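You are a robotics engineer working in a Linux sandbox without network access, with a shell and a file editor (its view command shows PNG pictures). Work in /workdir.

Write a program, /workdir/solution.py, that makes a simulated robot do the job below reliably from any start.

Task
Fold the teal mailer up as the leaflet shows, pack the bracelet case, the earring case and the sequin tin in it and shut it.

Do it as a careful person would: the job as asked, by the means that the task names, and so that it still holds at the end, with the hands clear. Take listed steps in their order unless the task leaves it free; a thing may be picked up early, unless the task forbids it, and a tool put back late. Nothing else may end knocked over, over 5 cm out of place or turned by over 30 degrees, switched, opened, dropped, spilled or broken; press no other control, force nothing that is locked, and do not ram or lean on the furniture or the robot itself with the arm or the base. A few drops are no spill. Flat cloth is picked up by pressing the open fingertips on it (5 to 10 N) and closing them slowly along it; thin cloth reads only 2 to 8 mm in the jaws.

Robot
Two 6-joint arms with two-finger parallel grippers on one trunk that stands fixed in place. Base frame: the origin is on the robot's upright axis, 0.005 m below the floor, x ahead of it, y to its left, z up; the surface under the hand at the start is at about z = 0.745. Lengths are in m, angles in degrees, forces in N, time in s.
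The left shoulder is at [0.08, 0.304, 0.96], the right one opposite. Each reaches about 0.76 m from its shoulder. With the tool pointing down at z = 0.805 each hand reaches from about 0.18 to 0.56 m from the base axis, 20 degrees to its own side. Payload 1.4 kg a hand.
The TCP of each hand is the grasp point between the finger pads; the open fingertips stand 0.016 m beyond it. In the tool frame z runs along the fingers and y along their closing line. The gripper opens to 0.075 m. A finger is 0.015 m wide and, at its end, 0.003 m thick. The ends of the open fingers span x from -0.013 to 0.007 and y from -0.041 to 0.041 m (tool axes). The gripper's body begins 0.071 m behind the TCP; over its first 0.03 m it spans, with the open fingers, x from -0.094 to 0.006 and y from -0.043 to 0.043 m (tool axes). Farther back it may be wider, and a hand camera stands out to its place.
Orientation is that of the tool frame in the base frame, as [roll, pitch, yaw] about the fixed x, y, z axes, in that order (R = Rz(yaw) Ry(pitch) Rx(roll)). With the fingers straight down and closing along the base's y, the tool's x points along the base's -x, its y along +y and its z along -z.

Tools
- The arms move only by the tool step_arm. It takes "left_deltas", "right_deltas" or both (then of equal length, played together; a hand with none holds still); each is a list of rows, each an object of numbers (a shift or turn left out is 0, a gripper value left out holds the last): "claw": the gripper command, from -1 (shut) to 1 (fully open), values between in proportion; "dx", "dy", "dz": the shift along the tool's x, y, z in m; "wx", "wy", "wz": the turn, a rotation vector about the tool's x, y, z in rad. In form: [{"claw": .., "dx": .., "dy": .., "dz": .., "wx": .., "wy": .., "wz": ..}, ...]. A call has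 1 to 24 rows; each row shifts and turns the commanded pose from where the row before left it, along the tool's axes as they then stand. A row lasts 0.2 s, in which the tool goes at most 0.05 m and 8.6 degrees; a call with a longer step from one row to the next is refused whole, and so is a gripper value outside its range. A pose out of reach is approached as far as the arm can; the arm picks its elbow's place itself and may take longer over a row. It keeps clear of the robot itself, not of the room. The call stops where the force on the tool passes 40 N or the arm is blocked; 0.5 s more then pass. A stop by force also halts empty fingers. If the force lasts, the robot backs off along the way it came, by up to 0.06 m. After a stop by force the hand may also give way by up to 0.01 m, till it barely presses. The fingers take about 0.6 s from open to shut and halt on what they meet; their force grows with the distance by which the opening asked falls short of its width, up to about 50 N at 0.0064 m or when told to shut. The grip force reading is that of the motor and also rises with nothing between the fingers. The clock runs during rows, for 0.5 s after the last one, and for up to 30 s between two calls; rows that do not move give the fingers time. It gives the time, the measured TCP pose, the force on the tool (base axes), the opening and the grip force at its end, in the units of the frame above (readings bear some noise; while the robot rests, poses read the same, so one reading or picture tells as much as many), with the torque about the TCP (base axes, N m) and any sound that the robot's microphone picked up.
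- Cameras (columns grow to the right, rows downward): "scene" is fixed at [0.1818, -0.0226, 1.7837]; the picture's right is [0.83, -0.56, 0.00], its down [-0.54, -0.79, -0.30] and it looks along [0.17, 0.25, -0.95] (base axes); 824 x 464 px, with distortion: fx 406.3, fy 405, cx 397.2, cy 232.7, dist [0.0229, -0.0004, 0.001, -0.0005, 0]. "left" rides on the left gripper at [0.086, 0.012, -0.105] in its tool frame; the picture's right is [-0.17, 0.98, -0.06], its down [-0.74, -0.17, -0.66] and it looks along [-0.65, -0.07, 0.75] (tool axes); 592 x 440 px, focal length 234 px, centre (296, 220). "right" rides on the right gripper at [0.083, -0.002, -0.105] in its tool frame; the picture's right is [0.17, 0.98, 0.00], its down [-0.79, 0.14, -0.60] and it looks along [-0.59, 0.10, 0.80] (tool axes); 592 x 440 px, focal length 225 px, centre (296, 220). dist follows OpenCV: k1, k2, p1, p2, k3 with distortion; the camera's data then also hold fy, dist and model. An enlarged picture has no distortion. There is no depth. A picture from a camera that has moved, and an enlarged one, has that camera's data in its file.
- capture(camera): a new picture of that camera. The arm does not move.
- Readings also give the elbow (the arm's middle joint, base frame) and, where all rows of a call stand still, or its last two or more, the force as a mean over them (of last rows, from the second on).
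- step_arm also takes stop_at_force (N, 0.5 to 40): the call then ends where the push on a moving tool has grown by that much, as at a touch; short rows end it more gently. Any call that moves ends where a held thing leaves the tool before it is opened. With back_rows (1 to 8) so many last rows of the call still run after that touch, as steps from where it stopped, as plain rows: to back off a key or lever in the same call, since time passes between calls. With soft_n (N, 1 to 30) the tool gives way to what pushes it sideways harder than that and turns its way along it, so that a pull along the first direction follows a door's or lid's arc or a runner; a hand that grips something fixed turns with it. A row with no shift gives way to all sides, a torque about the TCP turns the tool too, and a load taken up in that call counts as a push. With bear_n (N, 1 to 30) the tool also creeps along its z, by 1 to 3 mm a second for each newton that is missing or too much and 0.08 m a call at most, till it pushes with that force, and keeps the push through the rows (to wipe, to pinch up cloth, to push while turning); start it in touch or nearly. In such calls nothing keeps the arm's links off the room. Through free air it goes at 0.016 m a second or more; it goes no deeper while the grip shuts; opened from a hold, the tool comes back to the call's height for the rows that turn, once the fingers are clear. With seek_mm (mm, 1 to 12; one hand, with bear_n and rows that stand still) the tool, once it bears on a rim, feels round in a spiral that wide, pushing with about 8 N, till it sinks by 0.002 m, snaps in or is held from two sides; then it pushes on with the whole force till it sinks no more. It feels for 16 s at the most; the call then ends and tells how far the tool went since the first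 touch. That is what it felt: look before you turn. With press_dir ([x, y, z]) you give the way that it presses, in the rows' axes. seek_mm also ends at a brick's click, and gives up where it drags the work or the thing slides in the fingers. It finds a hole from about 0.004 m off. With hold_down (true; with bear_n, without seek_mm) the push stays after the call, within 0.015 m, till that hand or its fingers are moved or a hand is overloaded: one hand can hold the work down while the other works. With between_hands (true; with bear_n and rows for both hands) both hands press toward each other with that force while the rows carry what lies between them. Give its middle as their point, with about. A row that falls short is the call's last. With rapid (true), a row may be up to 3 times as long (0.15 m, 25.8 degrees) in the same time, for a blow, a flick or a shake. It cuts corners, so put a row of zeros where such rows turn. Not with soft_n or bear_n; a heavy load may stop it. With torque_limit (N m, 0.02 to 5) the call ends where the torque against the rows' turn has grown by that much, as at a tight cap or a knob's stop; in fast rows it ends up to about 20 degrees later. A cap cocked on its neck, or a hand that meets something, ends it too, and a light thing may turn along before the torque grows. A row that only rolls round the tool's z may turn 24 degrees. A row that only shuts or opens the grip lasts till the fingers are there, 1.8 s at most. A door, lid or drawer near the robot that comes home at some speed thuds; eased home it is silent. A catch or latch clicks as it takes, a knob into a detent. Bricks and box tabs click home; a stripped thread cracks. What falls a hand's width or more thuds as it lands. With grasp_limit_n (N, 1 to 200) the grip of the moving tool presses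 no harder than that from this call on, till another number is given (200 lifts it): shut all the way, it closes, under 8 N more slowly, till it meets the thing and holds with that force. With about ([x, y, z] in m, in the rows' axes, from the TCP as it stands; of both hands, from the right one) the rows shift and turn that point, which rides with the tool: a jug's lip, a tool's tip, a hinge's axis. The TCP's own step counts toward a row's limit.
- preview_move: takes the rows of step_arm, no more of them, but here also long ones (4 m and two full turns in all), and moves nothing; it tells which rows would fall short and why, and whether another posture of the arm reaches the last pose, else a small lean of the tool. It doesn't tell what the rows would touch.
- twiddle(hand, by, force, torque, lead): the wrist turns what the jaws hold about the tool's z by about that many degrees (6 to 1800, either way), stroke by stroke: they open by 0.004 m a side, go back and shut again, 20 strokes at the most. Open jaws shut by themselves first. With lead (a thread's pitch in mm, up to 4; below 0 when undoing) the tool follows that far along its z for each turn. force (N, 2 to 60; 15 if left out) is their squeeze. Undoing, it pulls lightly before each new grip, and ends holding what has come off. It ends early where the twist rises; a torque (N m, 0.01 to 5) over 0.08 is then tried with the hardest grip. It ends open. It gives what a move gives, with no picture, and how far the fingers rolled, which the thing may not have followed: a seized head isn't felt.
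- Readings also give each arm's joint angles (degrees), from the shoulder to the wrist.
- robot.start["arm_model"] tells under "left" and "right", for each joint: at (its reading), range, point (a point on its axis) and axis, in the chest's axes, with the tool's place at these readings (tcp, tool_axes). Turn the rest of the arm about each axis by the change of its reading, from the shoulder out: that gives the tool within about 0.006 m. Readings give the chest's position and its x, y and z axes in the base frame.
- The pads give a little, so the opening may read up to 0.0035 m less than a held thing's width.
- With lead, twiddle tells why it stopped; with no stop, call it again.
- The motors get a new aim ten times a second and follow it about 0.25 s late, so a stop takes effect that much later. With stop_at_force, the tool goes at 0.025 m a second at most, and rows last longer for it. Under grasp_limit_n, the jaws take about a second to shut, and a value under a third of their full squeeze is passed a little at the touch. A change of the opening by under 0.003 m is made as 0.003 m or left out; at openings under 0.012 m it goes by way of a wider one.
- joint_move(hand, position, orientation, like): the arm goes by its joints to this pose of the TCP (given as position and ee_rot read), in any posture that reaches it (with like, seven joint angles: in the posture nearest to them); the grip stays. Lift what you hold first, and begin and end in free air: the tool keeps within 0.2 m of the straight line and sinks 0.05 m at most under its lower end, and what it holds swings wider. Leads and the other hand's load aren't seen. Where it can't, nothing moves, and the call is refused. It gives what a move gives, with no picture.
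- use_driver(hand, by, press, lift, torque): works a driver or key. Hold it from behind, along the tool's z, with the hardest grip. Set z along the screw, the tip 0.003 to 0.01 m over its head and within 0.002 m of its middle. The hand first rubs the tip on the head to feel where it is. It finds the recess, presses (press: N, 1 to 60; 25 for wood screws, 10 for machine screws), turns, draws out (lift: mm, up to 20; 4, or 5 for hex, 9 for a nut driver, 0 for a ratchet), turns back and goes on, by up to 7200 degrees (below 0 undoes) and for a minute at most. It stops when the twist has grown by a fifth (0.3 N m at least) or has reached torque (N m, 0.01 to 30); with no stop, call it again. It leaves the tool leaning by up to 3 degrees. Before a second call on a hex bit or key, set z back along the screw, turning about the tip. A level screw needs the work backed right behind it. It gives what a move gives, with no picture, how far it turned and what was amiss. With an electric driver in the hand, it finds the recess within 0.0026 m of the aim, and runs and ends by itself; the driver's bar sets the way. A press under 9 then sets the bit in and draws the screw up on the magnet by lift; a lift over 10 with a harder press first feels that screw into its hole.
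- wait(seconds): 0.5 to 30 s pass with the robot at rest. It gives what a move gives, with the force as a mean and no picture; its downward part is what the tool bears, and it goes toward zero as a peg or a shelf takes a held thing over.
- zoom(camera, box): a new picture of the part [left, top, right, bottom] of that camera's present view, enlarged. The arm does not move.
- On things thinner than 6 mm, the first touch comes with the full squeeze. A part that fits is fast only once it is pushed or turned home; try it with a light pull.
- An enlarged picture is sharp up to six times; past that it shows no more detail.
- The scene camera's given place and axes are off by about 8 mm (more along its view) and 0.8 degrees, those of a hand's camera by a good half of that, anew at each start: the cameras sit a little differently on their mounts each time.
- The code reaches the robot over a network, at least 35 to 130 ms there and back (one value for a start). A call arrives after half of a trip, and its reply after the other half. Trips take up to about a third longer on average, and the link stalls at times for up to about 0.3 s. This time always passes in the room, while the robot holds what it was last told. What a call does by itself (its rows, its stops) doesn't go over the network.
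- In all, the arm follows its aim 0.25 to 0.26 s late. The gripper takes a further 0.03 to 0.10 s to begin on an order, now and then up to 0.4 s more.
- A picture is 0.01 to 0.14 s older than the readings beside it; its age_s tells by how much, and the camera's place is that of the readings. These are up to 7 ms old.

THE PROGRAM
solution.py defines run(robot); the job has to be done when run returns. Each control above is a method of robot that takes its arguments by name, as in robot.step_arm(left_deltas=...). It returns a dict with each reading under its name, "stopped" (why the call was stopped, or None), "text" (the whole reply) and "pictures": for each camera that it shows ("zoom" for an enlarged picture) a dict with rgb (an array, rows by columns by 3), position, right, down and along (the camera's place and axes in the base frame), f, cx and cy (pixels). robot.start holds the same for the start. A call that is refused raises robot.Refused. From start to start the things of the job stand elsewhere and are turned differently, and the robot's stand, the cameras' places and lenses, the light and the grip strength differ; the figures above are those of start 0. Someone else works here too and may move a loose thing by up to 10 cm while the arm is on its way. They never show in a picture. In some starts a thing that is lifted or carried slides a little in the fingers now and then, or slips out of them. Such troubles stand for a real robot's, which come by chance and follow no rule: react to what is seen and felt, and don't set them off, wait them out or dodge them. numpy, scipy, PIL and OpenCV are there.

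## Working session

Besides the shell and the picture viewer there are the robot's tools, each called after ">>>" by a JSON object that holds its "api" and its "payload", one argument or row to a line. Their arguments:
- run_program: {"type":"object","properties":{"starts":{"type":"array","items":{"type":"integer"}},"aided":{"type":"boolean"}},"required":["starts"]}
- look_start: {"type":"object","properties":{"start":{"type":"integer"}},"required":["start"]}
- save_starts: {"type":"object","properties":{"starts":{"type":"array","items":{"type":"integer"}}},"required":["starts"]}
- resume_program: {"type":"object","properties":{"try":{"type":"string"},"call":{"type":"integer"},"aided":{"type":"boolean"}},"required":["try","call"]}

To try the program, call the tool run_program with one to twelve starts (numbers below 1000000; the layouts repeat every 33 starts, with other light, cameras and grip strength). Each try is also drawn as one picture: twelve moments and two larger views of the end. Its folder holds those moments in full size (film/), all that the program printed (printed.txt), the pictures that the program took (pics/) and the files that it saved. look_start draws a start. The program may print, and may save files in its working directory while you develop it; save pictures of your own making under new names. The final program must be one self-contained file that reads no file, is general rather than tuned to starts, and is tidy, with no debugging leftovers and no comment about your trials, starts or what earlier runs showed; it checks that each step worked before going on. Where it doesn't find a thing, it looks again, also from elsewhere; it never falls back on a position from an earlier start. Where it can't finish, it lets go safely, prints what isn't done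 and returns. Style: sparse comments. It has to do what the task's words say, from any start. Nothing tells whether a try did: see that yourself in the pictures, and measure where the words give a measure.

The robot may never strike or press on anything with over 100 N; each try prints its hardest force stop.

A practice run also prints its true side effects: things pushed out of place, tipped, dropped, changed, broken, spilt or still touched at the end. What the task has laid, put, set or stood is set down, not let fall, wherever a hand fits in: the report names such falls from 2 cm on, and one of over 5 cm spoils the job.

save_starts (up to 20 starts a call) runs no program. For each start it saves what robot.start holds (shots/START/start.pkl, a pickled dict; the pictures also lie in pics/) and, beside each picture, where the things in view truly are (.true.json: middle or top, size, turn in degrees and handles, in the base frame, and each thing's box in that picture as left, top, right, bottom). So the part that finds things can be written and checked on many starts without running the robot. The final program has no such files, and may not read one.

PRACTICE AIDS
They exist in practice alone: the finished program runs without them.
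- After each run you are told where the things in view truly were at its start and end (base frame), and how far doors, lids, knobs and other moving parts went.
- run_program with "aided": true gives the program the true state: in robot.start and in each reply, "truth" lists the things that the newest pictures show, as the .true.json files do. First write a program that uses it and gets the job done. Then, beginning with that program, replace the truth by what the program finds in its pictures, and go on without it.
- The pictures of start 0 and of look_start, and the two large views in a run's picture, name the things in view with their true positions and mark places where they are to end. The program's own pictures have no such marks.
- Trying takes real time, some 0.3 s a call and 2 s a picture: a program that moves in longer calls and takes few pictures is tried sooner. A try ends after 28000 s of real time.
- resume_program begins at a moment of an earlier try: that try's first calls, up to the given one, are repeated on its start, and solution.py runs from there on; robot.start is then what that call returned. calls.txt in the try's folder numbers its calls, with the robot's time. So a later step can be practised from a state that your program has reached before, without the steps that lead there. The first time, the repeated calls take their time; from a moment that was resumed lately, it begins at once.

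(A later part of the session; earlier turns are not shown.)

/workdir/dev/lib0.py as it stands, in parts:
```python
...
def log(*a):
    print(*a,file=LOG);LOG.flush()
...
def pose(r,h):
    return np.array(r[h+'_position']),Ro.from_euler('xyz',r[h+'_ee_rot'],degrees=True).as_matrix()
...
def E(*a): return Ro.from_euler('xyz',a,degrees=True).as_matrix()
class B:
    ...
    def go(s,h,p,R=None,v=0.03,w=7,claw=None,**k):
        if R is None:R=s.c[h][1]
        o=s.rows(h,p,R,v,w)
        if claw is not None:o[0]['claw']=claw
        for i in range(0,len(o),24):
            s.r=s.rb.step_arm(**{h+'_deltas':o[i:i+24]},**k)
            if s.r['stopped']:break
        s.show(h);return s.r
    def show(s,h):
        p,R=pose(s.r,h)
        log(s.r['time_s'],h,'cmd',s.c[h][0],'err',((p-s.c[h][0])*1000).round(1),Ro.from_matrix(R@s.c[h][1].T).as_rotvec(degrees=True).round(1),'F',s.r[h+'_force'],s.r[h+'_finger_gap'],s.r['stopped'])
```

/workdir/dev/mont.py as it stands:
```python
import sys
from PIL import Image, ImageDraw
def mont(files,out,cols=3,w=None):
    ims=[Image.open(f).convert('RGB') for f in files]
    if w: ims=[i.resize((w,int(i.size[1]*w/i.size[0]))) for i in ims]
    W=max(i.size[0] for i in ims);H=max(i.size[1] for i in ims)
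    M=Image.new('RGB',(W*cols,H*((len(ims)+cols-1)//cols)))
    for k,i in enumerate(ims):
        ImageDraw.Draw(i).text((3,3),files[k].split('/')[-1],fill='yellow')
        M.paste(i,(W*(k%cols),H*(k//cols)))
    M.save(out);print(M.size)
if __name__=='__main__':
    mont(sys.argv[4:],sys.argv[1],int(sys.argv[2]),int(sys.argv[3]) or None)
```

```bash
cd /workdir
cat > dev/e3.py <<'E'
def run(robot):
    b=B(robot)
    D=E(180,0,180)
    r=robot.preview_move(left_deltas=[{}]);log(r['text'])
    r=robot.preview_move(left_deltas=[{'dx':-.6}]);log(r['text'])
    P=np.array([0.4,0.2,0.9])
    for d in([.08,0,0],[-.08,0,0],[0,0,.08],[0,0,-.08],[0,.08,0],[0,0,0.003],[0,0,0]):
        b.r=robot.joint_move(hand='left',position=list(P+d),orientation=[180,0,180]);b.c['left']=(P+d,D)
        b.r=robot.joint_move(hand='left',position=list(P),orientation=[180,0,180]);b.c['left']=(P,D);log('jm');b.show('left')
        b.go('left',P)
        b.go('left',P+[0.04,0.04,0.06]);b.go('left',P)
    log(b.r['text'][-300:])
    b.r=robot.joint_move(hand='right',position=[0.4,-0.1,0.9],orientation=[180,0,180]);b.c['right']=(np.array([0.4,-0.1,0.9]),D)
    b.go('right',[0.4,-0.1,0.9],claw=-1);b.go('left',[0.4,0.12,0.9],claw=-1)
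    r=robot.preview_move(left_deltas=[{'dy':-.01}]*20);log(r['text'])
    for y in np.arange(0.1,-0.03,-0.01): b.go('left',[0.4,y,0.9])
    log(b.r['text'][-600:])
E
cat dev/lib0.py dev/e3.py > solution.py
```

```text
(no output)
```

>>> {"api": "run_program", "payload": {
  "starts": [12],
  "aided": true
}}

```text
start 12: the program ran to its end; ended at 50 s after 54 calls; force stops 0; side effects: none; picture: runs/006_start12/film.png
truly, at the start (base frame, m): teal mailer middle [0.4, 0.095, 0.742], turned -98.0 degrees; bracelet case middle [0.498, -0.207, 0.758], turned 96.0 degrees; teal mailer inside top [0.404, 0.094, 0.744], turned -98.0 degrees; earring case middle [0.388, -0.193, 0.758], turned 134.0 degrees; sequin tin middle [0.317, -0.218, 0.758], turned -92.0 degrees; teal mailer front wall middle [0.308, 0.107, 0.742], turned to 0.0 degrees (shut 90.0, open 0.0); teal mailer left front ear middle [0.326, 0.228, 0.742], turned to -0.0 degrees (shut 90.0, open 0.0); teal mailer right front ear middle [0.293, -0.014, 0.742], turned to -0.0 degrees (shut 90.0, open 0.0); teal mailer left outer wall middle [0.418, 0.223, 0.742], turned to 0.0 degrees (shut 90.0, open 0.0); teal mailer right outer wall middle [0.383, -0.034, 0.742], turned to 0.0 degrees (shut 90.0, open 0.0); teal mailer back wall middle [0.492, 0.082, 0.742], turned to -0.0 degrees (shut 90.0, open 0.0); teal mailer left wall top middle [0.422, 0.258, 0.742], turned to 0.0 degrees (shut 90.0, open 0.0); teal mailer right wall top middle [0.378, -0.069, 0.742], turned to 0.0 degrees (shut 90.0, open 0.0); teal mailer right inner wall middle [0.373, -0.103, 0.742], turned to 0.0 degrees (shut 90.0, open 0.0); order board middle [0.418, -0.208, 0.745], turned -89.0 degrees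; teal mailer left inner wall middle [0.427, 0.292, 0.742], turned to 0.0 degrees (shut 90.0, open 0.0)
truly, at the end (base frame, m): teal mailer middle [0.4, 0.095, 0.742], turned -98.0 degrees; bracelet case middle [0.498, -0.207, 0.758], turned 96.0 degrees; teal mailer inside top [0.404, 0.094, 0.744], turned -98.0 degrees; earring case middle [0.388, -0.193, 0.758], turned 134.0 degrees; sequin tin middle [0.317, -0.218, 0.758], turned -92.0 degrees; teal mailer right inner wall middle [0.373, -0.103, 0.742], turned to 0.0 degrees (shut 90.0, open 0.0); teal mailer right wall top middle [0.378, -0.069, 0.742], turned to 0.0 degrees (shut 90.0, open 0.0); teal mailer right outer wall middle [0.383, -0.034, 0.742], turned to 0.0 degrees (shut 90.0, open 0.0); teal mailer back wall middle [0.492, 0.082, 0.742], turned to -0.0 degrees (shut 90.0, open 0.0); teal mailer right back ear middle [0.474, -0.039, 0.742], turned to 0.0 degrees (shut 90.0, open 0.0); order board middle [0.418, -0.208, 0.745], turned -89.0 degrees; teal mailer front wall middle [0.308, 0.107, 0.742], turned to 0.0 degrees (shut 90.0, open 0.0); teal mailer right front ear middle [0.293, -0.014, 0.742], turned to -0.0 degrees (shut 90.0, open 0.0); teal mailer left outer wall middle [0.418, 0.223, 0.742], turned to 0.0 degrees (shut 90.0, open 0.0); teal mailer right lid wing middle [0.569, -0.04, 0.742], turned to 0.0 degrees (shut 90.0, open 0.0); teal mailer lid middle [0.583, 0.07, 0.742], turned to 0.0 degrees (shut 90.0, open 0.0)
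truly, parts that move: teal mailer front wall turns from 90 (shut) to 0 (open) degrees: 0 at the start, 0 to 0 on the way, 0 at the end; teal mailer left front ear turns from 90 (shut) to 0 (open) degrees: -0 at the start, -0 to -0 on the way, -0 at the end; teal mailer right front ear turns from 90 (shut) to 0 (open) degrees: -0 at the start, -0 to -0 on the way, -0 at the end; teal mailer left outer wall turns from 90 (shut) to 0 (open) degrees: 0 at the start, 0 to 0 on the way, 0 at the end; teal mailer right outer wall turns from 90 (shut) to 0 (open) degrees: 0 at the start, 0 to 0 on the way, 0 at the end; teal mailer back wall turns from 90 (shut) to 0 (open) degrees: -0 at the start, -0 to -0 on the way, -0 at the end; teal mailer left wall top turns from 90 (shut) to 0 (open) degrees: 0 at the start, 0 to 0 on the way, 0 at the end; teal mailer right wall top turns from 90 (shut) to 0 (open) degrees: 0 at the start, 0 to 0 on the way, 0 at the end
```

```bash
cd /workdir && cat $(ls -d runs/*/ | tail -1)log.txt | grep -v -E "^(right_|chest)" | cut -c1-600
```

```text
every row is in reach
left hand would fall short: row 1 (row 1: joint 4 at its end (1 is at the shoulder); short by 0.48 m and 0.0 degrees; no clear posture reaches the last pose from here)
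jm
2.5 left cmd [0.4 0.2 0.9] err [ 1.2  1.3 -2.3] [-0.1  0.7 -0.1] F [6.9, -1.6, 0.2] 0.075 None
3.3 left cmd [0.4 0.2 0.9] err [-0.2  1.7 -3.3] [ 0.   1.  -0.1] F [4.3, -0.2, 0.4] 0.075 None
4.5 left cmd [0.44 0.24 0.96] err [-1.2 -0.9  1.2] [-0.2 -0.4  0.2] F [-7.3, -0.8, -2.2] 0.075 None
5.7 left cmd [0.4 0.2 0.9] err [ 1.9  0.4 -0.2] [ 0.   0.7 -0.1] F [5.2, -0.7, -0.1] 0.075 None
jm
7.8 left cmd [0.4 0.2 0.9] err [-2.3 -2.1  1.9] [-0.3 -0.3  0.1] F [-6.8, 1.2, -1.4] 0.075 None
8.6 left cmd [0.4 0.2 0.9] err [-1.5 -2.3  1.5] [-0.3 -0.4  0.2] F [-4.6, 0.3, -1.2] 0.075 None
9.8 left cmd [0.44 0.24 0.96] err [ 0.9 -0.7  1.5] [-0.2 -0.5  0.2] F [-7.1, 0.7, -3.2] 0.075 None
10.9 left cmd [0.4 0.2 0.9] err [-1.1  1.4 -2.5] [ 0.   0.7 -0.1] F [6.3, -1.8, 0.7] 0.075 None
jm
12.9 left cmd [0.4 0.2 0.9] err [2.1 0.1 2.6] [-0.3 -0.3 -0. ] F [2.7, -0.6, 1.7] 0.075 None
13.7 left cmd [0.4 0.2 0.9] err [ 1.8 -0.1  2.6] [-0.3 -0.2 -0.1] F [1.9, -0.8, 0.7] 0.075 None
14.9 left cmd [0.44 0.24 0.96] err [-1.4 -1.   1.3] [-0.2 -0.4  0.1] F [-8.4, 0.3, -2.1] 0.075 None
16.1 left cmd [0.4 0.2 0.9] err [ 1.4  0.7 -2.1] [ 0.   0.7 -0.1] F [4.1, -0.7, 0.5] 0.075 None
jm
17.9 left cmd [0.4 0.2 0.9] err [-1.7  1.2 -6.1] [ 0.   0.7 -0.1] F [1.7, -0.4, -0.9] 0.075 None
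18.7 left cmd [0.4 0.2 0.9] err [-1.9  1.3 -6. ] [ 0.   0.8 -0.1] F [-0.8, 0.6, -1.9] 0.075 None
19.8 left cmd [0.44 0.24 0.96] err [-0.8 -4.2  1.3] [-0.2 -0.4  0.1] F [-7.4, -0.3, -3.2] 0.075 None
21.0 left cmd [0.4 0.2 0.9] err [ 1.7  1.7 -0.4] [-0.   0.6  0. ] F [6.5, -0.9, 1.2] 0.075 None
jm
22.8 left cmd [0.4 0.2 0.9] err [0.9 1.5 1.6] [-0.3 -0.6 -0. ] F [-5.3, 1.6, -1.3] 0.075 None
23.6 left cmd [0.4 0.2 0.9] err [ 0.7 -0.3  2. ] [-0.4 -0.7 -0.2] F [-2.4, 0.8, 0.6] 0.075 None
24.8 left cmd [0.44 0.24 0.96] err [-1.8 -2.1 -1.3] [-0.2 -0.5  0.1] F [-6.4, 0.3, -2.3] 0.075 None
26.0 left cmd [0.4 0.2 0.9] err [ 1.3  0.3 -2. ] [0.  0.6 0. ] F [7.2, -0.9, -0.2] 0.075 None
jm
27.6 left cmd [0.4 0.2 0.9] err [ 0.   0.3 -2.7] [ 0.   0.7 -0.1] F [3.9, -0.5, 0.5] 0.075 None
28.4 left cmd [0.4 0.2 0.9] err [ 0.   0.3 -2.7] [ 0.   0.7 -0.1] F [3.1, -0.4, 0.9] 0.075 None
29.5 left cmd [0.44 0.24 0.96] err [-0.9 -0.8  1.3] [-0.2 -0.4  0.2] F [-6.7, 0.4, -1.7] 0.075 None
30.7 left cmd [0.4 0.2 0.9] err [ 3.4  0.3 -2.7] [-0.   0.6  0. ] F [5.9, -0.3, 0.9] 0.075 None
jm
32.3 left cmd [0.4 0.2 0.9] err [ 0.1  0.5 -3. ] [ 0.   0.9 -0.1] F [3.7, -0.1, 0.4] 0.075 None
33.1 left cmd [0.4 0.2 0.9] err [ 0.1  0.5 -3. ] [ 0.   0.9 -0.1] F [4.2, -0.3, 0.2] 0.075 None
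34.3 left cmd [0.44 0.24 0.96] err [-1.3 -1.8  2.9] [-0.2 -0.4  0.1] F [-7.1, 0.6, -3.0] 0.075 None
35.5 left cmd [0.4 0.2 0.9] err [ 3.3  2.8 -1.5] [-0.   0.7  0. ] F [5.8, -0.7, 0.3] 0.075 None
p: 0.075
left joints allow a turn about the tool's z of: [140.0, -100.0]
37.9 right cmd [ 0.4 -0.1  0.9] err [-1.3 -1.4  2.7] [0.3 0.  0.2] F [-2.4, -1.6, -0.1] 0.0 None
39.2 left cmd [0.4  0.12 0.9 ] err [-0.3  2.7  3.2] [-0.5 -0.3 -0.3] F [-6.2, 3.4, -1.6] 0.0 None
left hand would fall short: row 9, 10, 11, 12, 13, 14, 15, 16, 17, 18, 19, 20 (row 9: the arm would meet the other arm; short by 0.01 m and 0.0 degrees; no clear posture reaches the last pose from here)
40.1 left cmd [0.4 0.1 0.9] err [0.2 2.1 2.2] [-0.5 -0.2 -0.3] F [-5.7, 3.1, -1.5] 0.0 None
40.9 left cmd [0.4  0.09 0.9 ] err [-0.7  1.8  2.2] [-0.6 -0.3 -0.2] F [-1.0, 1.5, -0.6] 0.0 None
41.6 left cmd [0.4  0.08 0.9 ] err [-0.7  1.8  2.2] [-0.6 -0.2 -0.3] F [-5.3, 3.5, -1.4] 0.0 None
42.4 left cmd [0.4  0.07 0.9 ] err [-0.9  1.5  1.8] [-0.6 -0.2 -0.3] F [-6.7, 4.1, -2.4] 0.0 None
43.2 left cmd [0.4  0.06 0.9 ] err [0.3 1.3 2.3] [-0.6 -0.2 -0.3] F [-6.8, 4.0, -1.7] 0.0 None
44.0 left cmd [0.4  0.05 0.9 ] err [1.1 0.3 2.9] [-0.6 -0.2 -0.3] F [-8.0, 5.2, -1.7] 0.0 None
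44.8 left cmd [0.4  0.04 0.9 ] err [0.4 4.2 2.1] [-0.7 -0.2 -0.3] F [-5.1, 4.2, -1.2] 0.0 None
45.5 left cmd [0.4  0.03 0.9 ] err [ 0.4 14.2  2.2] [-0.7 -0.2 -0.3] F [-4.4, 3.8, -1.6] 0.0 None
46.3 left cmd [0.4  0.02 0.9 ] err [ 0.4 24.2  2.2] [-0.7 -0.2 -0.3] F [-5.0, 3.0, -0.5] 0.0 None
47.1 left cmd [0.4  0.01 0.9 ] err [ 0.4 34.2  2.2] [-0.7 -0.2 -0.3] F [-4.5, 4.0, -0.9] 0.0 None
47.9 left cmd [0.4 0.  0.9] err [ 0.4 44.2  2.2] [-0.7 -0.2 -0.3] F [-4.7, 3.5, -2.3] 0.0 None
48.7 left cmd [ 0.4  -0.01  0.9 ] err [ 0.4 54.2  2.2] [-0.7 -0.2 -0.3] F [-5.0, 4.1, -1.6] 0.0 None
49.5 left cmd [ 0.4  -0.02  0.9 ] err [ 0.4 64.2  2.2] [-0.7 -0.2 -0.3] F [-4.1, 3.6, -1.4] 0.0 None
left hand out of reach, approached as far as the arm can: row 1 (row 1: the arm would meet the other arm; short by 0.011 m and 0.0 degrees)
left joints allow a turn about the tool's z of: [0.0, -80.0]
```

```bash
cd /workdir
cat > dev/lib1.py <<'E'
class M:
    def __init__(s,robot,b):
        s.rb=robot;s.b=b;s.cam=robot.start['pictures'].get('scene') or robot.capture(camera='scene')['pictures']['scene']
        s.upd(robot.start.get('truth') or robot.capture(camera='scene')['truth'])
    def upd(s,tr):
        T={t['name']:t for t in tr}
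        if 'teal mailer' in T:
            s.c=np.array(T['teal mailer']['centre'])-[0,0,.001];s.R=E(0,0,T['teal mailer']['yaw'])
    def P(s,u,v,z): return s.c+s.R@[u/1e3,v/1e3,z/1e3]
    def O(s,xdir,lu=0,lv=0):
        z=np.array([-np.tan(np.radians(lu)),-np.tan(np.radians(lv)),-1]);z/=np.linalg.norm(z)
        a=np.cross([0,0,-1],z);n=np.linalg.norm(a)
        T=Ro.from_rotvec(a/max(n,1e-9)*np.arcsin(n)).as_matrix()
        return s.R@T@E(180,0,xdir)
    def tip(s,h,p,R=None,**k):
        if R is None:R=s.b.c[h][1]
        r=s.b.go(h,s.P(*p)-R@[-.001,0,.016],R,**k)
        q,Q=pose(r,h);log('    tip',(s.R.T@(q+Q@[-.001,0,.016]-s.c)*1e3).round(1),[l for l in r['text'].split('\n') if 'reach' in l or 'sound' in l or 'heard' in l])
        return r
    def look(s,tag='',p=(0,30,40),h=0.2,upd=False):
        cam=s.cam;d=s.P(*p)-cam['position'];z=d@cam['along'];x=d@cam['right']/z*cam['f']+cam['cx'];y=d@cam['down']/z*cam['f']+cam['cy'];h=h/z*cam['f']
        r=s.rb.zoom(camera='scene',box=[max(0,int(x-h)),max(0,int(y-h)),min(824,int(x+h)),min(464,int(y+h))]);s.tr(tag,r)
        if upd:s.upd(r['truth'])
    def tr(s,tag,r):
        log('LOOK',tag,{t['name'][12:]:t.get('now',(t.get('centre'),t.get('yaw'),t.get('tilt'))) for t in r['truth'] if t['name']=='teal mailer' or abs(t.get('now',0))>0.5})
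E
cat > dev/e4.py <<'E'
def run(robot):
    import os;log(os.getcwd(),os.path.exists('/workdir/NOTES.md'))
    b=B(robot);m=M(robot,b);D=E(180,0,180)
    for h,p in(('left',[.35,.3,.95]),('right',[.3,-.15,.95])):
        robot.joint_move(hand=h,position=p,orientation=[180,0,180]);b.c[h]=(np.array(p),D)
    m.tip('left',(-75,35,30),m.O(180,-25,5),claw=-1);m.tip('left',(-75,35,-20),v=.01)
    R=m.O(0,15,-25)
    m.tip('right',(60,-140,30),R,claw=-1);m.tip('right',(60,-140,-8),v=.01)
    m.tip('right',(60,-116,-6),v=.005);m.look('at edge',(60,-120,0),.08);robot.capture(camera='right')
    for a in(10,20,30,45,60):
        m.tip('right',(60,-61.5-55*np.cos(np.radians(a)),55*np.sin(np.radians(min(a,45)))+2),v=.005);m.tr(a,robot.capture(camera='right'))
    for v in(-85,-65,-50,-35,-20):
        m.tip('right',(60,v,40),v=.008);m.look('push %d'%v)
        m.tip('right',(60,-125,40),v=.015);m.tr('rel',robot.capture(camera='right'))
        m.tip('right',(60,-125,20),v=.015)
    robot.wait(seconds=20);m.tr('wait',robot.capture(camera='right'))
E
cat dev/lib0.py dev/lib1.py dev/e4.py > solution.py
```

```text
(no output)
```

>>> {"api": "run_program", "payload": {
  "starts": [12],
  "aided": true
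}}

```text
start 12: the program ran to its end; ended at 67 s after 46 calls; force stops 0; side effects: mailer is still touched; picture: runs/007_start12/film.png
truly, at the start (base frame, m): teal mailer middle [0.4, 0.095, 0.742], turned -98.0 degrees; bracelet case middle [0.498, -0.207, 0.758], turned 96.0 degrees; teal mailer inside top [0.404, 0.094, 0.744], turned -98.0 degrees; earring case middle [0.388, -0.193, 0.758], turned 134.0 degrees; sequin tin middle [0.317, -0.218, 0.758], turned -92.0 degrees; teal mailer front wall middle [0.308, 0.107, 0.742], turned to 0.0 degrees (shut 90.0, open 0.0); teal mailer left front ear middle [0.326, 0.228, 0.742], turned to -0.0 degrees (shut 90.0, open 0.0); teal mailer right front ear middle [0.293, -0.014, 0.742], turned to -0.0 degrees (shut 90.0, open 0.0); teal mailer left outer wall middle [0.418, 0.223, 0.742], turned to 0.0 degrees (shut 90.0, open 0.0); teal mailer right outer wall middle [0.383, -0.034, 0.742], turned to 0.0 degrees (shut 90.0, open 0.0); teal mailer back wall middle [0.492, 0.082, 0.742], turned to -0.0 degrees (shut 90.0, open 0.0); teal mailer left wall top middle [0.422, 0.258, 0.742], turned to 0.0 degrees (shut 90.0, open 0.0); teal mailer right wall top middle [0.378, -0.069, 0.742], turned to 0.0 degrees (shut 90.0, open 0.0); teal mailer right inner wall middle [0.373, -0.103, 0.742], turned to 0.0 degrees (shut 90.0, open 0.0); order board middle [0.418, -0.208, 0.745], turned -89.0 degrees; teal mailer left inner wall middle [0.427, 0.292, 0.742], turned to 0.0 degrees (shut 90.0, open 0.0)
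truly, at the end (base frame, m): teal mailer middle [0.406, 0.09, 0.742], turned -95.0 degrees; bracelet case middle [0.498, -0.207, 0.758], turned 96.0 degrees; teal mailer inside top [0.41, 0.09, 0.744], turned -95.0 degrees; earring case middle [0.388, -0.193, 0.758], turned 134.0 degrees; sequin tin middle [0.317, -0.218, 0.758], turned -92.0 degrees; teal mailer left outer wall middle [0.416, 0.22, 0.742], turned to 0.0 degrees (shut 90.0, open 0.0); teal mailer left back ear middle [0.507, 0.205, 0.742], turned to 0.0 degrees (shut 90.0, open 0.0); teal mailer front wall middle [0.313, 0.098, 0.742], turned to 0.0 degrees (shut 90.0, open 0.0); teal mailer right front ear middle [0.304, -0.024, 0.742], turned to -0.0 degrees (shut 90.0, open 0.0); teal mailer left wall top middle [0.419, 0.255, 0.742], turned to -0.0 degrees (shut 90.0, open 0.0); teal mailer back wall middle [0.498, 0.083, 0.742], turned to 0.0 degrees (shut 90.0, open 0.0); teal mailer left inner wall middle [0.421, 0.289, 0.742], turned to -0.0 degrees (shut 90.0, open 0.0); teal mailer left front ear middle [0.324, 0.22, 0.742], turned to 0.0 degrees (shut 90.0, open 0.0); teal mailer left lid wing middle [0.599, 0.186, 0.742], turned to 0.0 degrees (shut 90.0, open 0.0); teal mailer right outer wall middle [0.395, -0.039, 0.742], turned to -0.0 degrees (shut 90.0, open 0.0); teal mailer lid middle [0.589, 0.076, 0.742], turned to -0.0 degrees (shut 90.0, open 0.0)
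truly, parts that move: teal mailer front wall turns from 90 (shut) to 0 (open) degrees: 0 at the start, 0 to 0 on the way, 0 at the end; teal mailer left front ear turns from 90 (shut) to 0 (open) degrees: -0 at the start, -0 to -0 on the way, 0 at the end; teal mailer right front ear turns from 90 (shut) to 0 (open) degrees: -0 at the start, -0 to -0 on the way, -0 at the end; teal mailer left outer wall turns from 90 (shut) to 0 (open) degrees: 0 at the start, 0 to 0 on the way, 0 at the end; teal mailer right outer wall turns from 90 (shut) to 0 (open) degrees: 0 at the start, 0 to 0 on the way, -0 at the end; teal mailer back wall turns from 90 (shut) to 0 (open) degrees: -0 at the start, -0 to -0 on the way, 0 at the end; teal mailer left wall top turns from 90 (shut) to 0 (open) degrees: 0 at the start, 0 to 0 on the way, -0 at the end; teal mailer right wall top turns from 90 (shut) to 0 (open) degrees: 0 at the start, 0 to 0 on the way, 0 at the end
```

```bash
cd /workdir && D=$(ls -d runs/*/ | tail -1); cat ${D}log.txt | cut -c1-300; python3 dev/mont.py dev/a.png 4 480 $(ls ${D}pics/*.png | tail -n +4 | head -16)
```

```text
/workdir/runs/007_start12 True
5.6 left cmd [0.4474 0.1718 0.785 ] err [-0.1  2.2  2.2] [ 0.3 -0.5  0.9] F [-4.3, 1.1, 1.8] 0.0 None
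    tip [-77.2  34.8  32.1] []
7.4 left cmd [0.4474 0.1718 0.735 ] err [ 3.6  0.7 23.4] [ 0.2 -0.8  0.6] F [-3.5, 2.4, 9.5] 0.0 None
    tip [-76.3  38.7   3.3] []
10.6 right cmd [0.2459 0.0513 0.7849] err [  0.7 -12.1  10.9] [ 0.7  1.8 -4.7] F [0.2, -2.9, 2.1] 0.0 None
    tip [  72.3 -137.7   40.8] ["right hand out of reach, approached as far as the arm can: row 13 (row 13: the arm would meet the robot's body; short by 0.013 m and 4.0 degrees)"]
11.9 right cmd [0.2459 0.0513 0.7469] err [ 1.7 -5.9 13.4] [ 1.3  1.5 -4.3] F [-0.2, -2.6, 3.8] 0.0 None
    tip [  65.8 -137.5    5.3] []
13.5 right cmd [0.2697 0.0479 0.7489] err [-11.7  -6.1  11.3] [ 0.5  2.2 -2.9] F [-7.3, 0.2, 5.7] 0.0 None
    tip [  68.  -127.     5.1] []
LOOK at edge {'': ([0.401, 0.094, 0.742], -98.0, 0)}
15.1 right cmd [0.27   0.0479 0.7664] err [ -3.3 -12.3   0.5] [ 0.3  2.3 -4. ] F [0.4, 1.4, -2.0] 0.0 None
    tip [  73.1 -117.5   11.8] []
LOOK 10 {'': ([0.405, 0.091, 0.742], -94.0, 0)}
16.2 right cmd [0.2725 0.0475 0.7757] err [ -3.4 -14.7  -0.9] [ 0.   2.3 -4. ] F [-0.6, -0.5, -1.7] 0.0 None
    tip [  75.6 -114.7   19.7] []
LOOK 20 {'': ([0.405, 0.091, 0.742], -94.0, 0)}
17.2 right cmd [0.2765 0.047  0.7844] err [ -2.6 -14.6  -0.6] [ 0.   2.1 -4. ] F [-0.6, -0.8, -2.6] 0.0 None
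    tip [  75.3 -109.8   28.7] []
LOOK 30 {'': ([0.405, 0.091, 0.742], -94.0, 0)}
18.5 right cmd [0.2851 0.0458 0.7957] err [ -0.9 -16.8  -0.4] [-0.2  1.8 -4.1] F [-1.2, -0.6, -2.9] 0.0 None
    tip [ 77.3 -99.1  40.2] []
LOOK 45 {'': ([0.405, 0.091, 0.742], -94.0, 0)}
19.8 right cmd [0.2964 0.0442 0.7957] err [ -0.6 -16.7   2.7] [-0.2  1.5 -4.3] F [-0.1, -1.0, -0.5] 0.0 None
    tip [ 77.2 -87.3  43.4] []
LOOK 60 {'': ([0.405, 0.091, 0.742], -94.0, 0)}
20.7 right cmd [0.3004 0.0436 0.7949] err [ -1.3 -18.3   3.4] [-0.3  1.5 -4.3] F [-0.4, -0.9, -0.8] 0.0 None
    tip [ 78.9 -83.7  43.2] []
LOOK push -85 {'': ([0.405, 0.091, 0.742], -94.0, 0)}
22.0 right cmd [0.2607 0.0492 0.7949] err [ 4.4 -9.7  5. ] [ 0.5  1.8 -3.9] F [1.1, 0.8, -1.0] 0.0 None
    tip [  69.4 -119.5   44.9] []
LOOK rel {'': ([0.405, 0.091, 0.742], -94.0, 0)}
23.0 right cmd [0.2607 0.0492 0.7749] err [ 4.  -7.2 15.7] [ 1.4  1.6 -3.8] F [0.8, -0.7, 1.1] 0.0 None
    tip [  66.7 -120.2   35.6] []
25.2 right cmd [0.3202 0.0408 0.7949] err [  1.9 -16.3   6.6] [ 0.6  1.1 -4.3] F [-2.6, -2.7, 0.7] 0.0 None
    tip [ 76.3 -60.8  46.5] []
LOOK push -65 {'': ([0.405, 0.091, 0.742], -95.0, 0)}
26.9 right cmd [0.2607 0.0492 0.7949] err [  4.7 -11.2   3.1] [ 0.5  1.9 -3.8] F [2.1, 3.5, 0.3] 0.0 None
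    tip [  70.8 -119.    42.9] []
LOOK rel {'': ([0.405, 0.091, 0.742], -95.0, 0)}
28.0 right cmd [0.2607 0.0492 0.7749] err [ 4.3 -8.7 12.8] [ 1.4  1.6 -3.8] F [0.6, 0.6, 1.6] 0.0 None
    tip [  68.2 -119.7   32.7] []
30.6 right cmd [0.335  0.0387 0.7949] err [  1.6 -15.9   9. ] [ 1.1  0.8 -4.3] F [-2.5, -3.3, 0.9] 0.0 None
    tip [ 75.8 -46.1  49. ] []
LOOK push -50 {'': ([0.405, 0.091, 0.742], -95.0, 0)}
32.2 right cmd [0.2607 0.0492 0.7949] err [ 3.3 -9.2  3.9] [ 0.7  1.8 -3.8] F [2.0, 3.3, -0.4] 0.0 None
    tip [  69.  -120.7   43.8] []
LOOK rel {'': ([0.405, 0.091, 0.742], -95.0, 0)}
33.3 right cmd [0.2607 0.0492 0.7749] err [ 3.3 -7.5 14.3] [ 1.4  1.6 -3.8] F [0.1, -1.1, 0.6] 0.0 None
    tip [  67.1 -120.9   34.2] []
36.3 right cmd [0.3499 0.0367 0.7949] err [  0.6 -16.9   8.5] [ 1.   1.  -4.3] F [-0.4, -1.2, 0.6] 0.0 None
    tip [ 76.9 -32.   48.5] []
LOOK push -35 {'': ([0.405, 0.09, 0.742], -95.0, 0)}
38.2 right cmd [0.2607 0.0492 0.7949] err [ 5.2 -9.9  5.7] [ 0.6  1.8 -3.9] F [2.1, 2.5, 0.1] 0.0 None
    tip [  69.4 -118.7   45.6] []
LOOK rel {'': ([0.406, 0.09, 0.742], -95.0, 0)}
39.4 right cmd [0.2607 0.0492 0.7749] err [ 4.1 -7.5 15.5] [ 1.3  1.6 -3.8] F [1.1, 0.8, 1.4] 0.0 None
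    tip [  67.  -120.1   35.4] []
42.8 right cmd [0.3647 0.0346 0.7949] err [ -0.3 -16.6   8.5] [ 1.   0.9 -4.3] F [-2.0, -2.8, 1.0] 0.0 None
    tip [ 76.7 -17.9  48.5] []
LOOK push -20 {'': ([0.406, 0.09, 0.742], -95.0, 0)}
45.1 right cmd [0.2607 0.0492 0.7949] err [ 3.6 -8.8  4.4] [ 0.6  1.8 -3.8] F [2.6, 5.0, -1.2] 0.0 None
    tip [  68.6 -120.4   44.3] []
LOOK rel {'': ([0.406, 0.09, 0.742], -95.0, 0)}
46.2 right cmd [0.2607 0.0492 0.7749] err [ 3.4 -6.7 14.3] [ 1.4  1.6 -3.8] F [0.6, 0.1, 1.8] 0.0 None
    tip [  66.3 -120.9   34.2] []
LOOK wait {'': ([0.406, 0.09, 0.742], -95.0, 0)}
(1920, 1424)
```

View /workdir/dev/a.png

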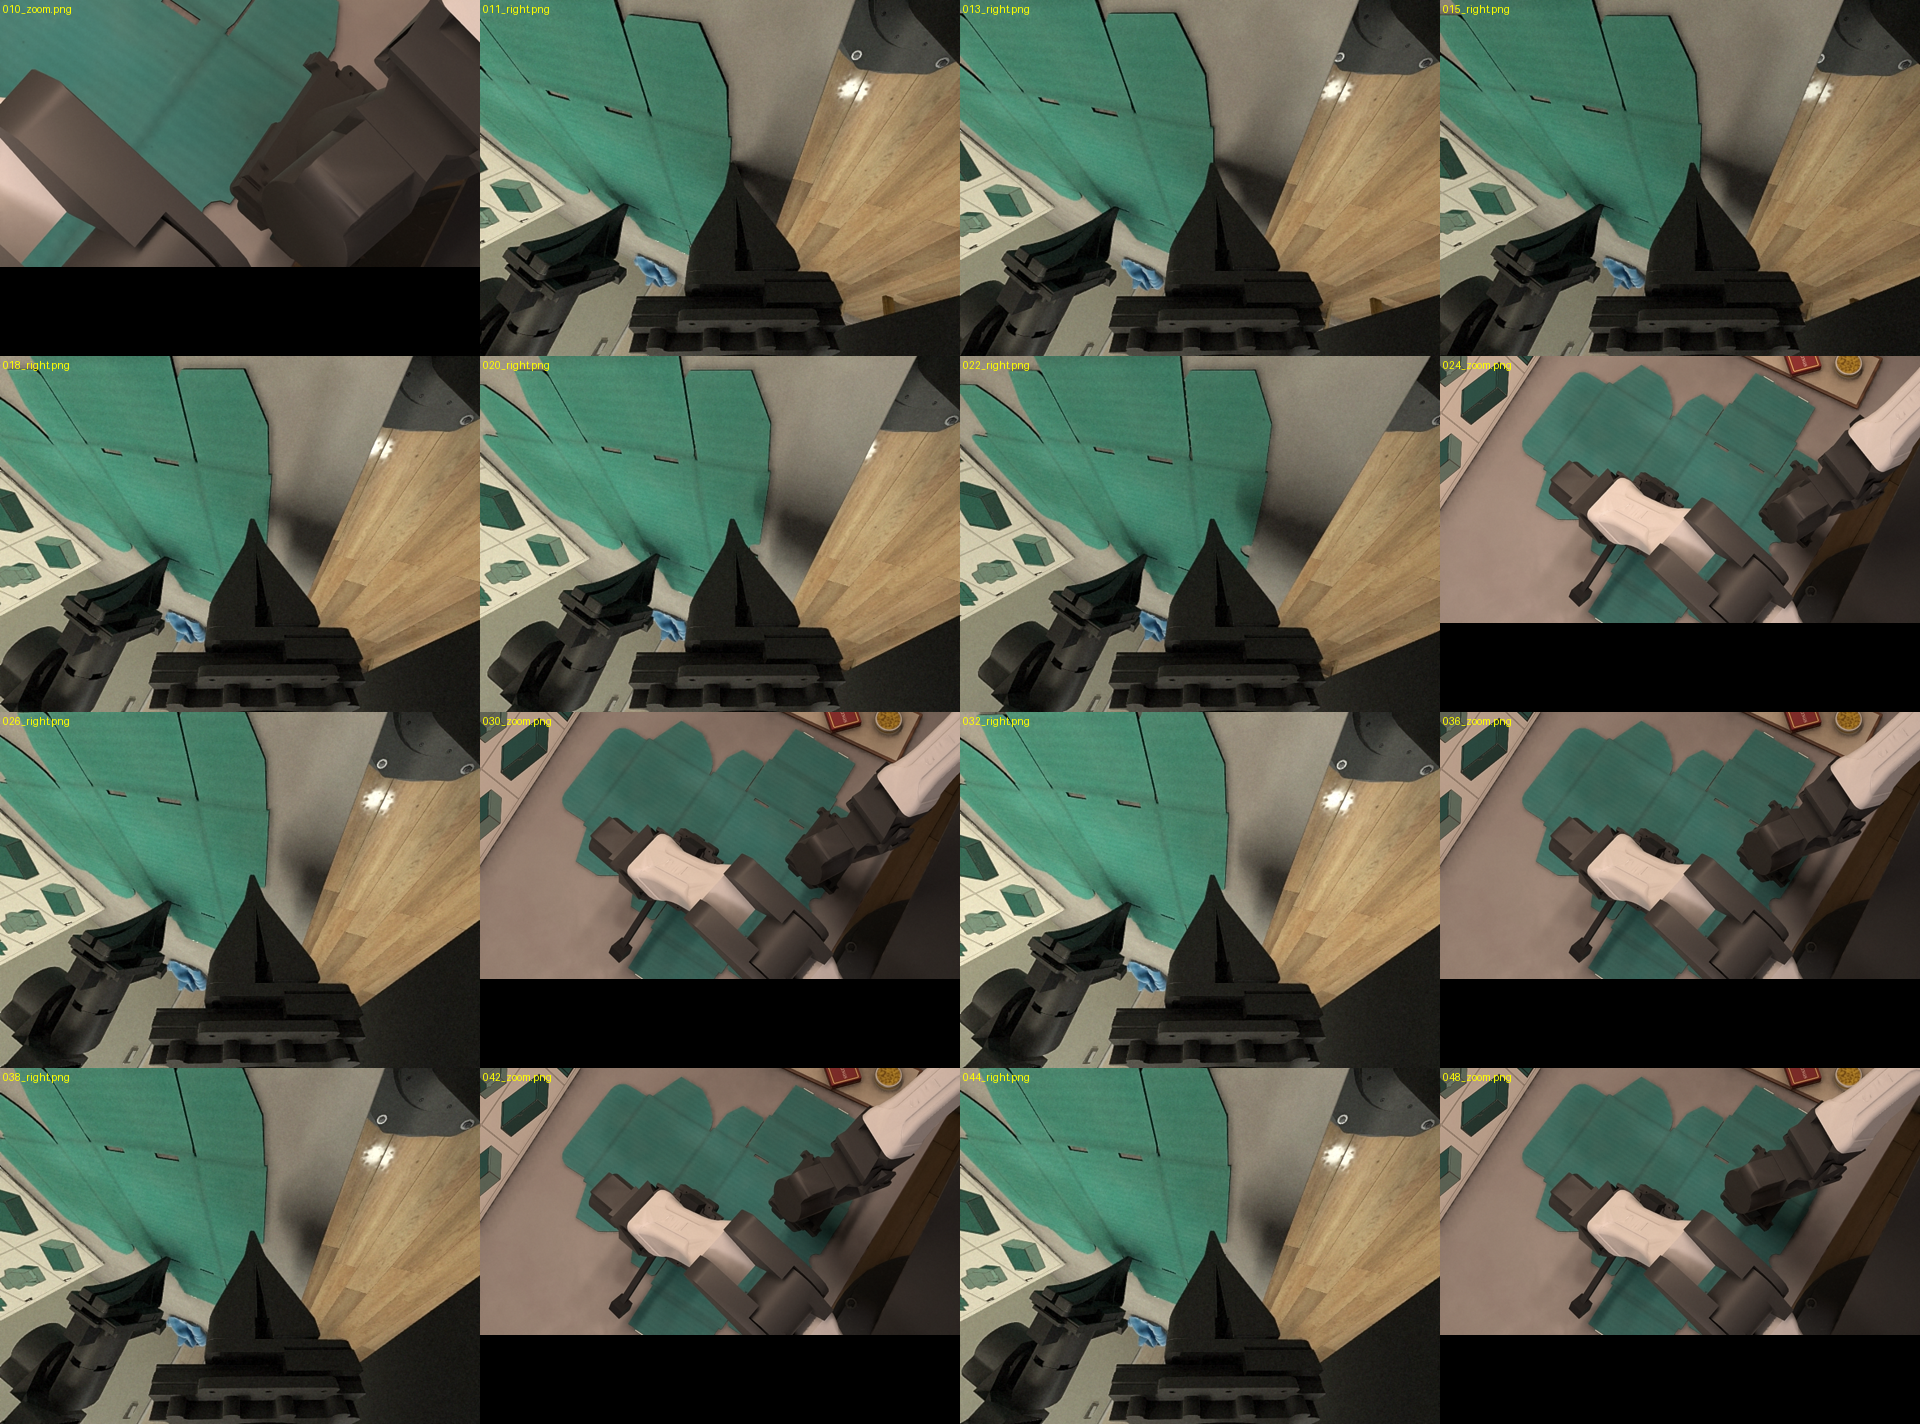

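```bash
cd /workdir && cat > dev/e4.py <<'E'
def run(robot):
    b=B(robot);m=M(robot,b);D=E(180,0,180)
    for h,p in(('left',[.35,.2,.95]),('right',[.3,-.25,.95])):
        robot.joint_move(hand=h,position=p,orientation=[180,0,180]);b.c[h]=(np.array(p),D)
    m.tip('left',(-40,35,30),m.O(-90,0,10),claw=1);m.tip('left',(-40,35,-25),v=.01)
    R=m.O(0,15,-20);U=25
    m.tip('right',(U,-140,30),R,claw=-1);m.tip('right',(U,-140,-6),v=.01)
    m.tip('right',(U,-114,-5),v=.005);m.tr('edge',robot.zoom(camera='right',box=[246,170,346,245]))
    for a in(3,10,20,30,45,60):
        m.tip('right',(U,-61.5-53*np.cos(np.radians(a)),53*np.sin(np.radians(min(a,45)))+2),v=.005);m.tr(a,robot.capture(camera='right'))
    m.tip('right',(60,-125,40),v=.015);m.tr('rel',robot.capture(camera='right'))
    m.tip('left',(-40,35,30));m.tip('left',(-80,15,30),m.O(180,-25,0),claw=.5);m.tip('left',(-80,25,-25),v=.01)
    m.tip('right',(60,-130,10),v=.015)
    for v in(-85,-65,-50,-35,-20):
        m.tip('right',(60,-100,20),v=.008)
        m.tip('right',(60,v,35),v=.008);m.tr('push %d'%v,robot.capture(camera='right'))
        m.tip('right',(60,-125,40),v=.015);m.tr('rel',robot.capture(camera='right'))
        m.tip('right',(60,-125,20),v=.015)
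    robot.wait(seconds=20);m.tr('wait',robot.capture(camera='right'))
E
cat dev/lib0.py dev/lib1.py dev/e4.py > solution.py
```

```text
(no output)
```

>>> {"api": "run_program", "payload": {
  "starts": [32],
  "aided": true
}}

```text
start 32: the program ran to its end; ended at 84 s after 58 calls; force stops 0; side effects: mailer left side is still touched; picture: runs/008_start32/film.png
truly, at the start (base frame, m): teal mailer middle [0.434, -0.034, 0.744], turned -84.0 degrees; bracelet case middle [0.372, -0.341, 0.76], turned -158.0 degrees; teal mailer inside top [0.438, -0.033, 0.745], turned -84.0 degrees; earring case middle [0.472, -0.32, 0.76], turned 134.0 degrees; sequin tin middle [0.552, -0.334, 0.76], turned 106.0 degrees; teal mailer front wall middle [0.341, -0.044, 0.744], turned to 0.0 degrees (shut 90.0, open 0.0); teal mailer left front ear middle [0.329, 0.078, 0.744], turned to -0.0 degrees (shut 90.0, open 0.0); order board middle [0.436, -0.33, 0.747], turned 94.0 degrees; teal mailer left outer wall middle [0.419, 0.096, 0.744], turned to 0.0 degrees (shut 90.0, open 0.0); teal mailer right front ear middle [0.356, -0.165, 0.744], turned to -0.0 degrees (shut 90.0, open 0.0); teal mailer left wall top middle [0.416, 0.13, 0.744], turned to 0.0 degrees (shut 90.0, open 0.0); teal mailer right inner wall middle [0.455, -0.232, 0.744], turned to 0.0 degrees (shut 90.0, open 0.0); teal mailer left inner wall middle [0.412, 0.164, 0.744], turned to 0.0 degrees (shut 90.0, open 0.0); teal mailer right wall top middle [0.452, -0.198, 0.744], turned to 0.0 degrees (shut 90.0, open 0.0); teal mailer right outer wall middle [0.448, -0.163, 0.744], turned to 0.0 degrees (shut 90.0, open 0.0); teal mailer back wall middle [0.526, -0.024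, 0.744], turned to -0.0 degrees (shut 90.0, open 0.0)
truly, at the end (base frame, m): teal mailer middle [0.434, -0.034, 0.744], turned -84.0 degrees; bracelet case middle [0.372, -0.341, 0.76], turned -158.0 degrees; teal mailer inside top [0.438, -0.033, 0.745], turned -84.0 degrees; earring case middle [0.472, -0.32, 0.76], turned 134.0 degrees; sequin tin middle [0.552, -0.334, 0.76], turned 106.0 degrees; teal mailer left outer wall middle [0.42, 0.095, 0.744], turned to -0.0 degrees (shut 90.0, open 0.0); teal mailer left wall top middle [0.416, 0.13, 0.744], turned to 0.0 degrees (shut 90.0, open 0.0); teal mailer right front ear middle [0.356, -0.166, 0.744], turned to -0.0 degrees (shut 90.0, open 0.0); teal mailer left inner wall middle [0.412, 0.164, 0.744], turned to -0.0 degrees (shut 90.0, open 0.0); teal mailer left back ear middle [0.512, 0.098, 0.744], turned to 0.0 degrees (shut 90.0, open 0.0); teal mailer front wall middle [0.342, -0.044, 0.744], turned to 0.0 degrees (shut 90.0, open 0.0); teal mailer left front ear middle [0.329, 0.078, 0.744], turned to 0.0 degrees (shut 90.0, open 0.0); teal mailer right outer wall middle [0.448, -0.163, 0.744], turned to -0.0 degrees (shut 90.0, open 0.0); teal mailer back wall middle [0.526, -0.024, 0.744], turned to -0.0 degrees (shut 90.0, open 0.0); teal mailer right wall top middle [0.452, -0.198, 0.744], turned to 0.0 degrees (shut 90.0, open 0.0); teal mailer left lid wing middle [0.606, 0.096, 0.744], turned to 0.0 degrees (shut 90.0, open 0.0)
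truly, parts that move: teal mailer front wall turns from 90 (shut) to 0 (open) degrees: 0 at the start, 0 to 0 on the way, 0 at the end; teal mailer left front ear turns from 90 (shut) to 0 (open) degrees: -0 at the start, -0 to -0 on the way, 0 at the end; teal mailer left outer wall turns from 90 (shut) to 0 (open) degrees: 0 at the start, 0 to 0 on the way, -0 at the end; teal mailer right front ear turns from 90 (shut) to 0 (open) degrees: -0 at the start, -0 to -0 on the way, -0 at the end; teal mailer left wall top turns from 90 (shut) to 0 (open) degrees: 0 at the start, 0 to 0 on the way, 0 at the end; teal mailer right inner wall turns from 90 (shut) to 0 (open) degrees: 0 at the start, 0 to 0 on the way, 0 at the end; teal mailer left inner wall turns from 90 (shut) to 0 (open) degrees: 0 at the start, 0 to 0 on the way, -0 at the end; teal mailer right wall top turns from 90 (shut) to 0 (open) degrees: 0 at the start, 0 to 0 on the way, 0 at the end
```

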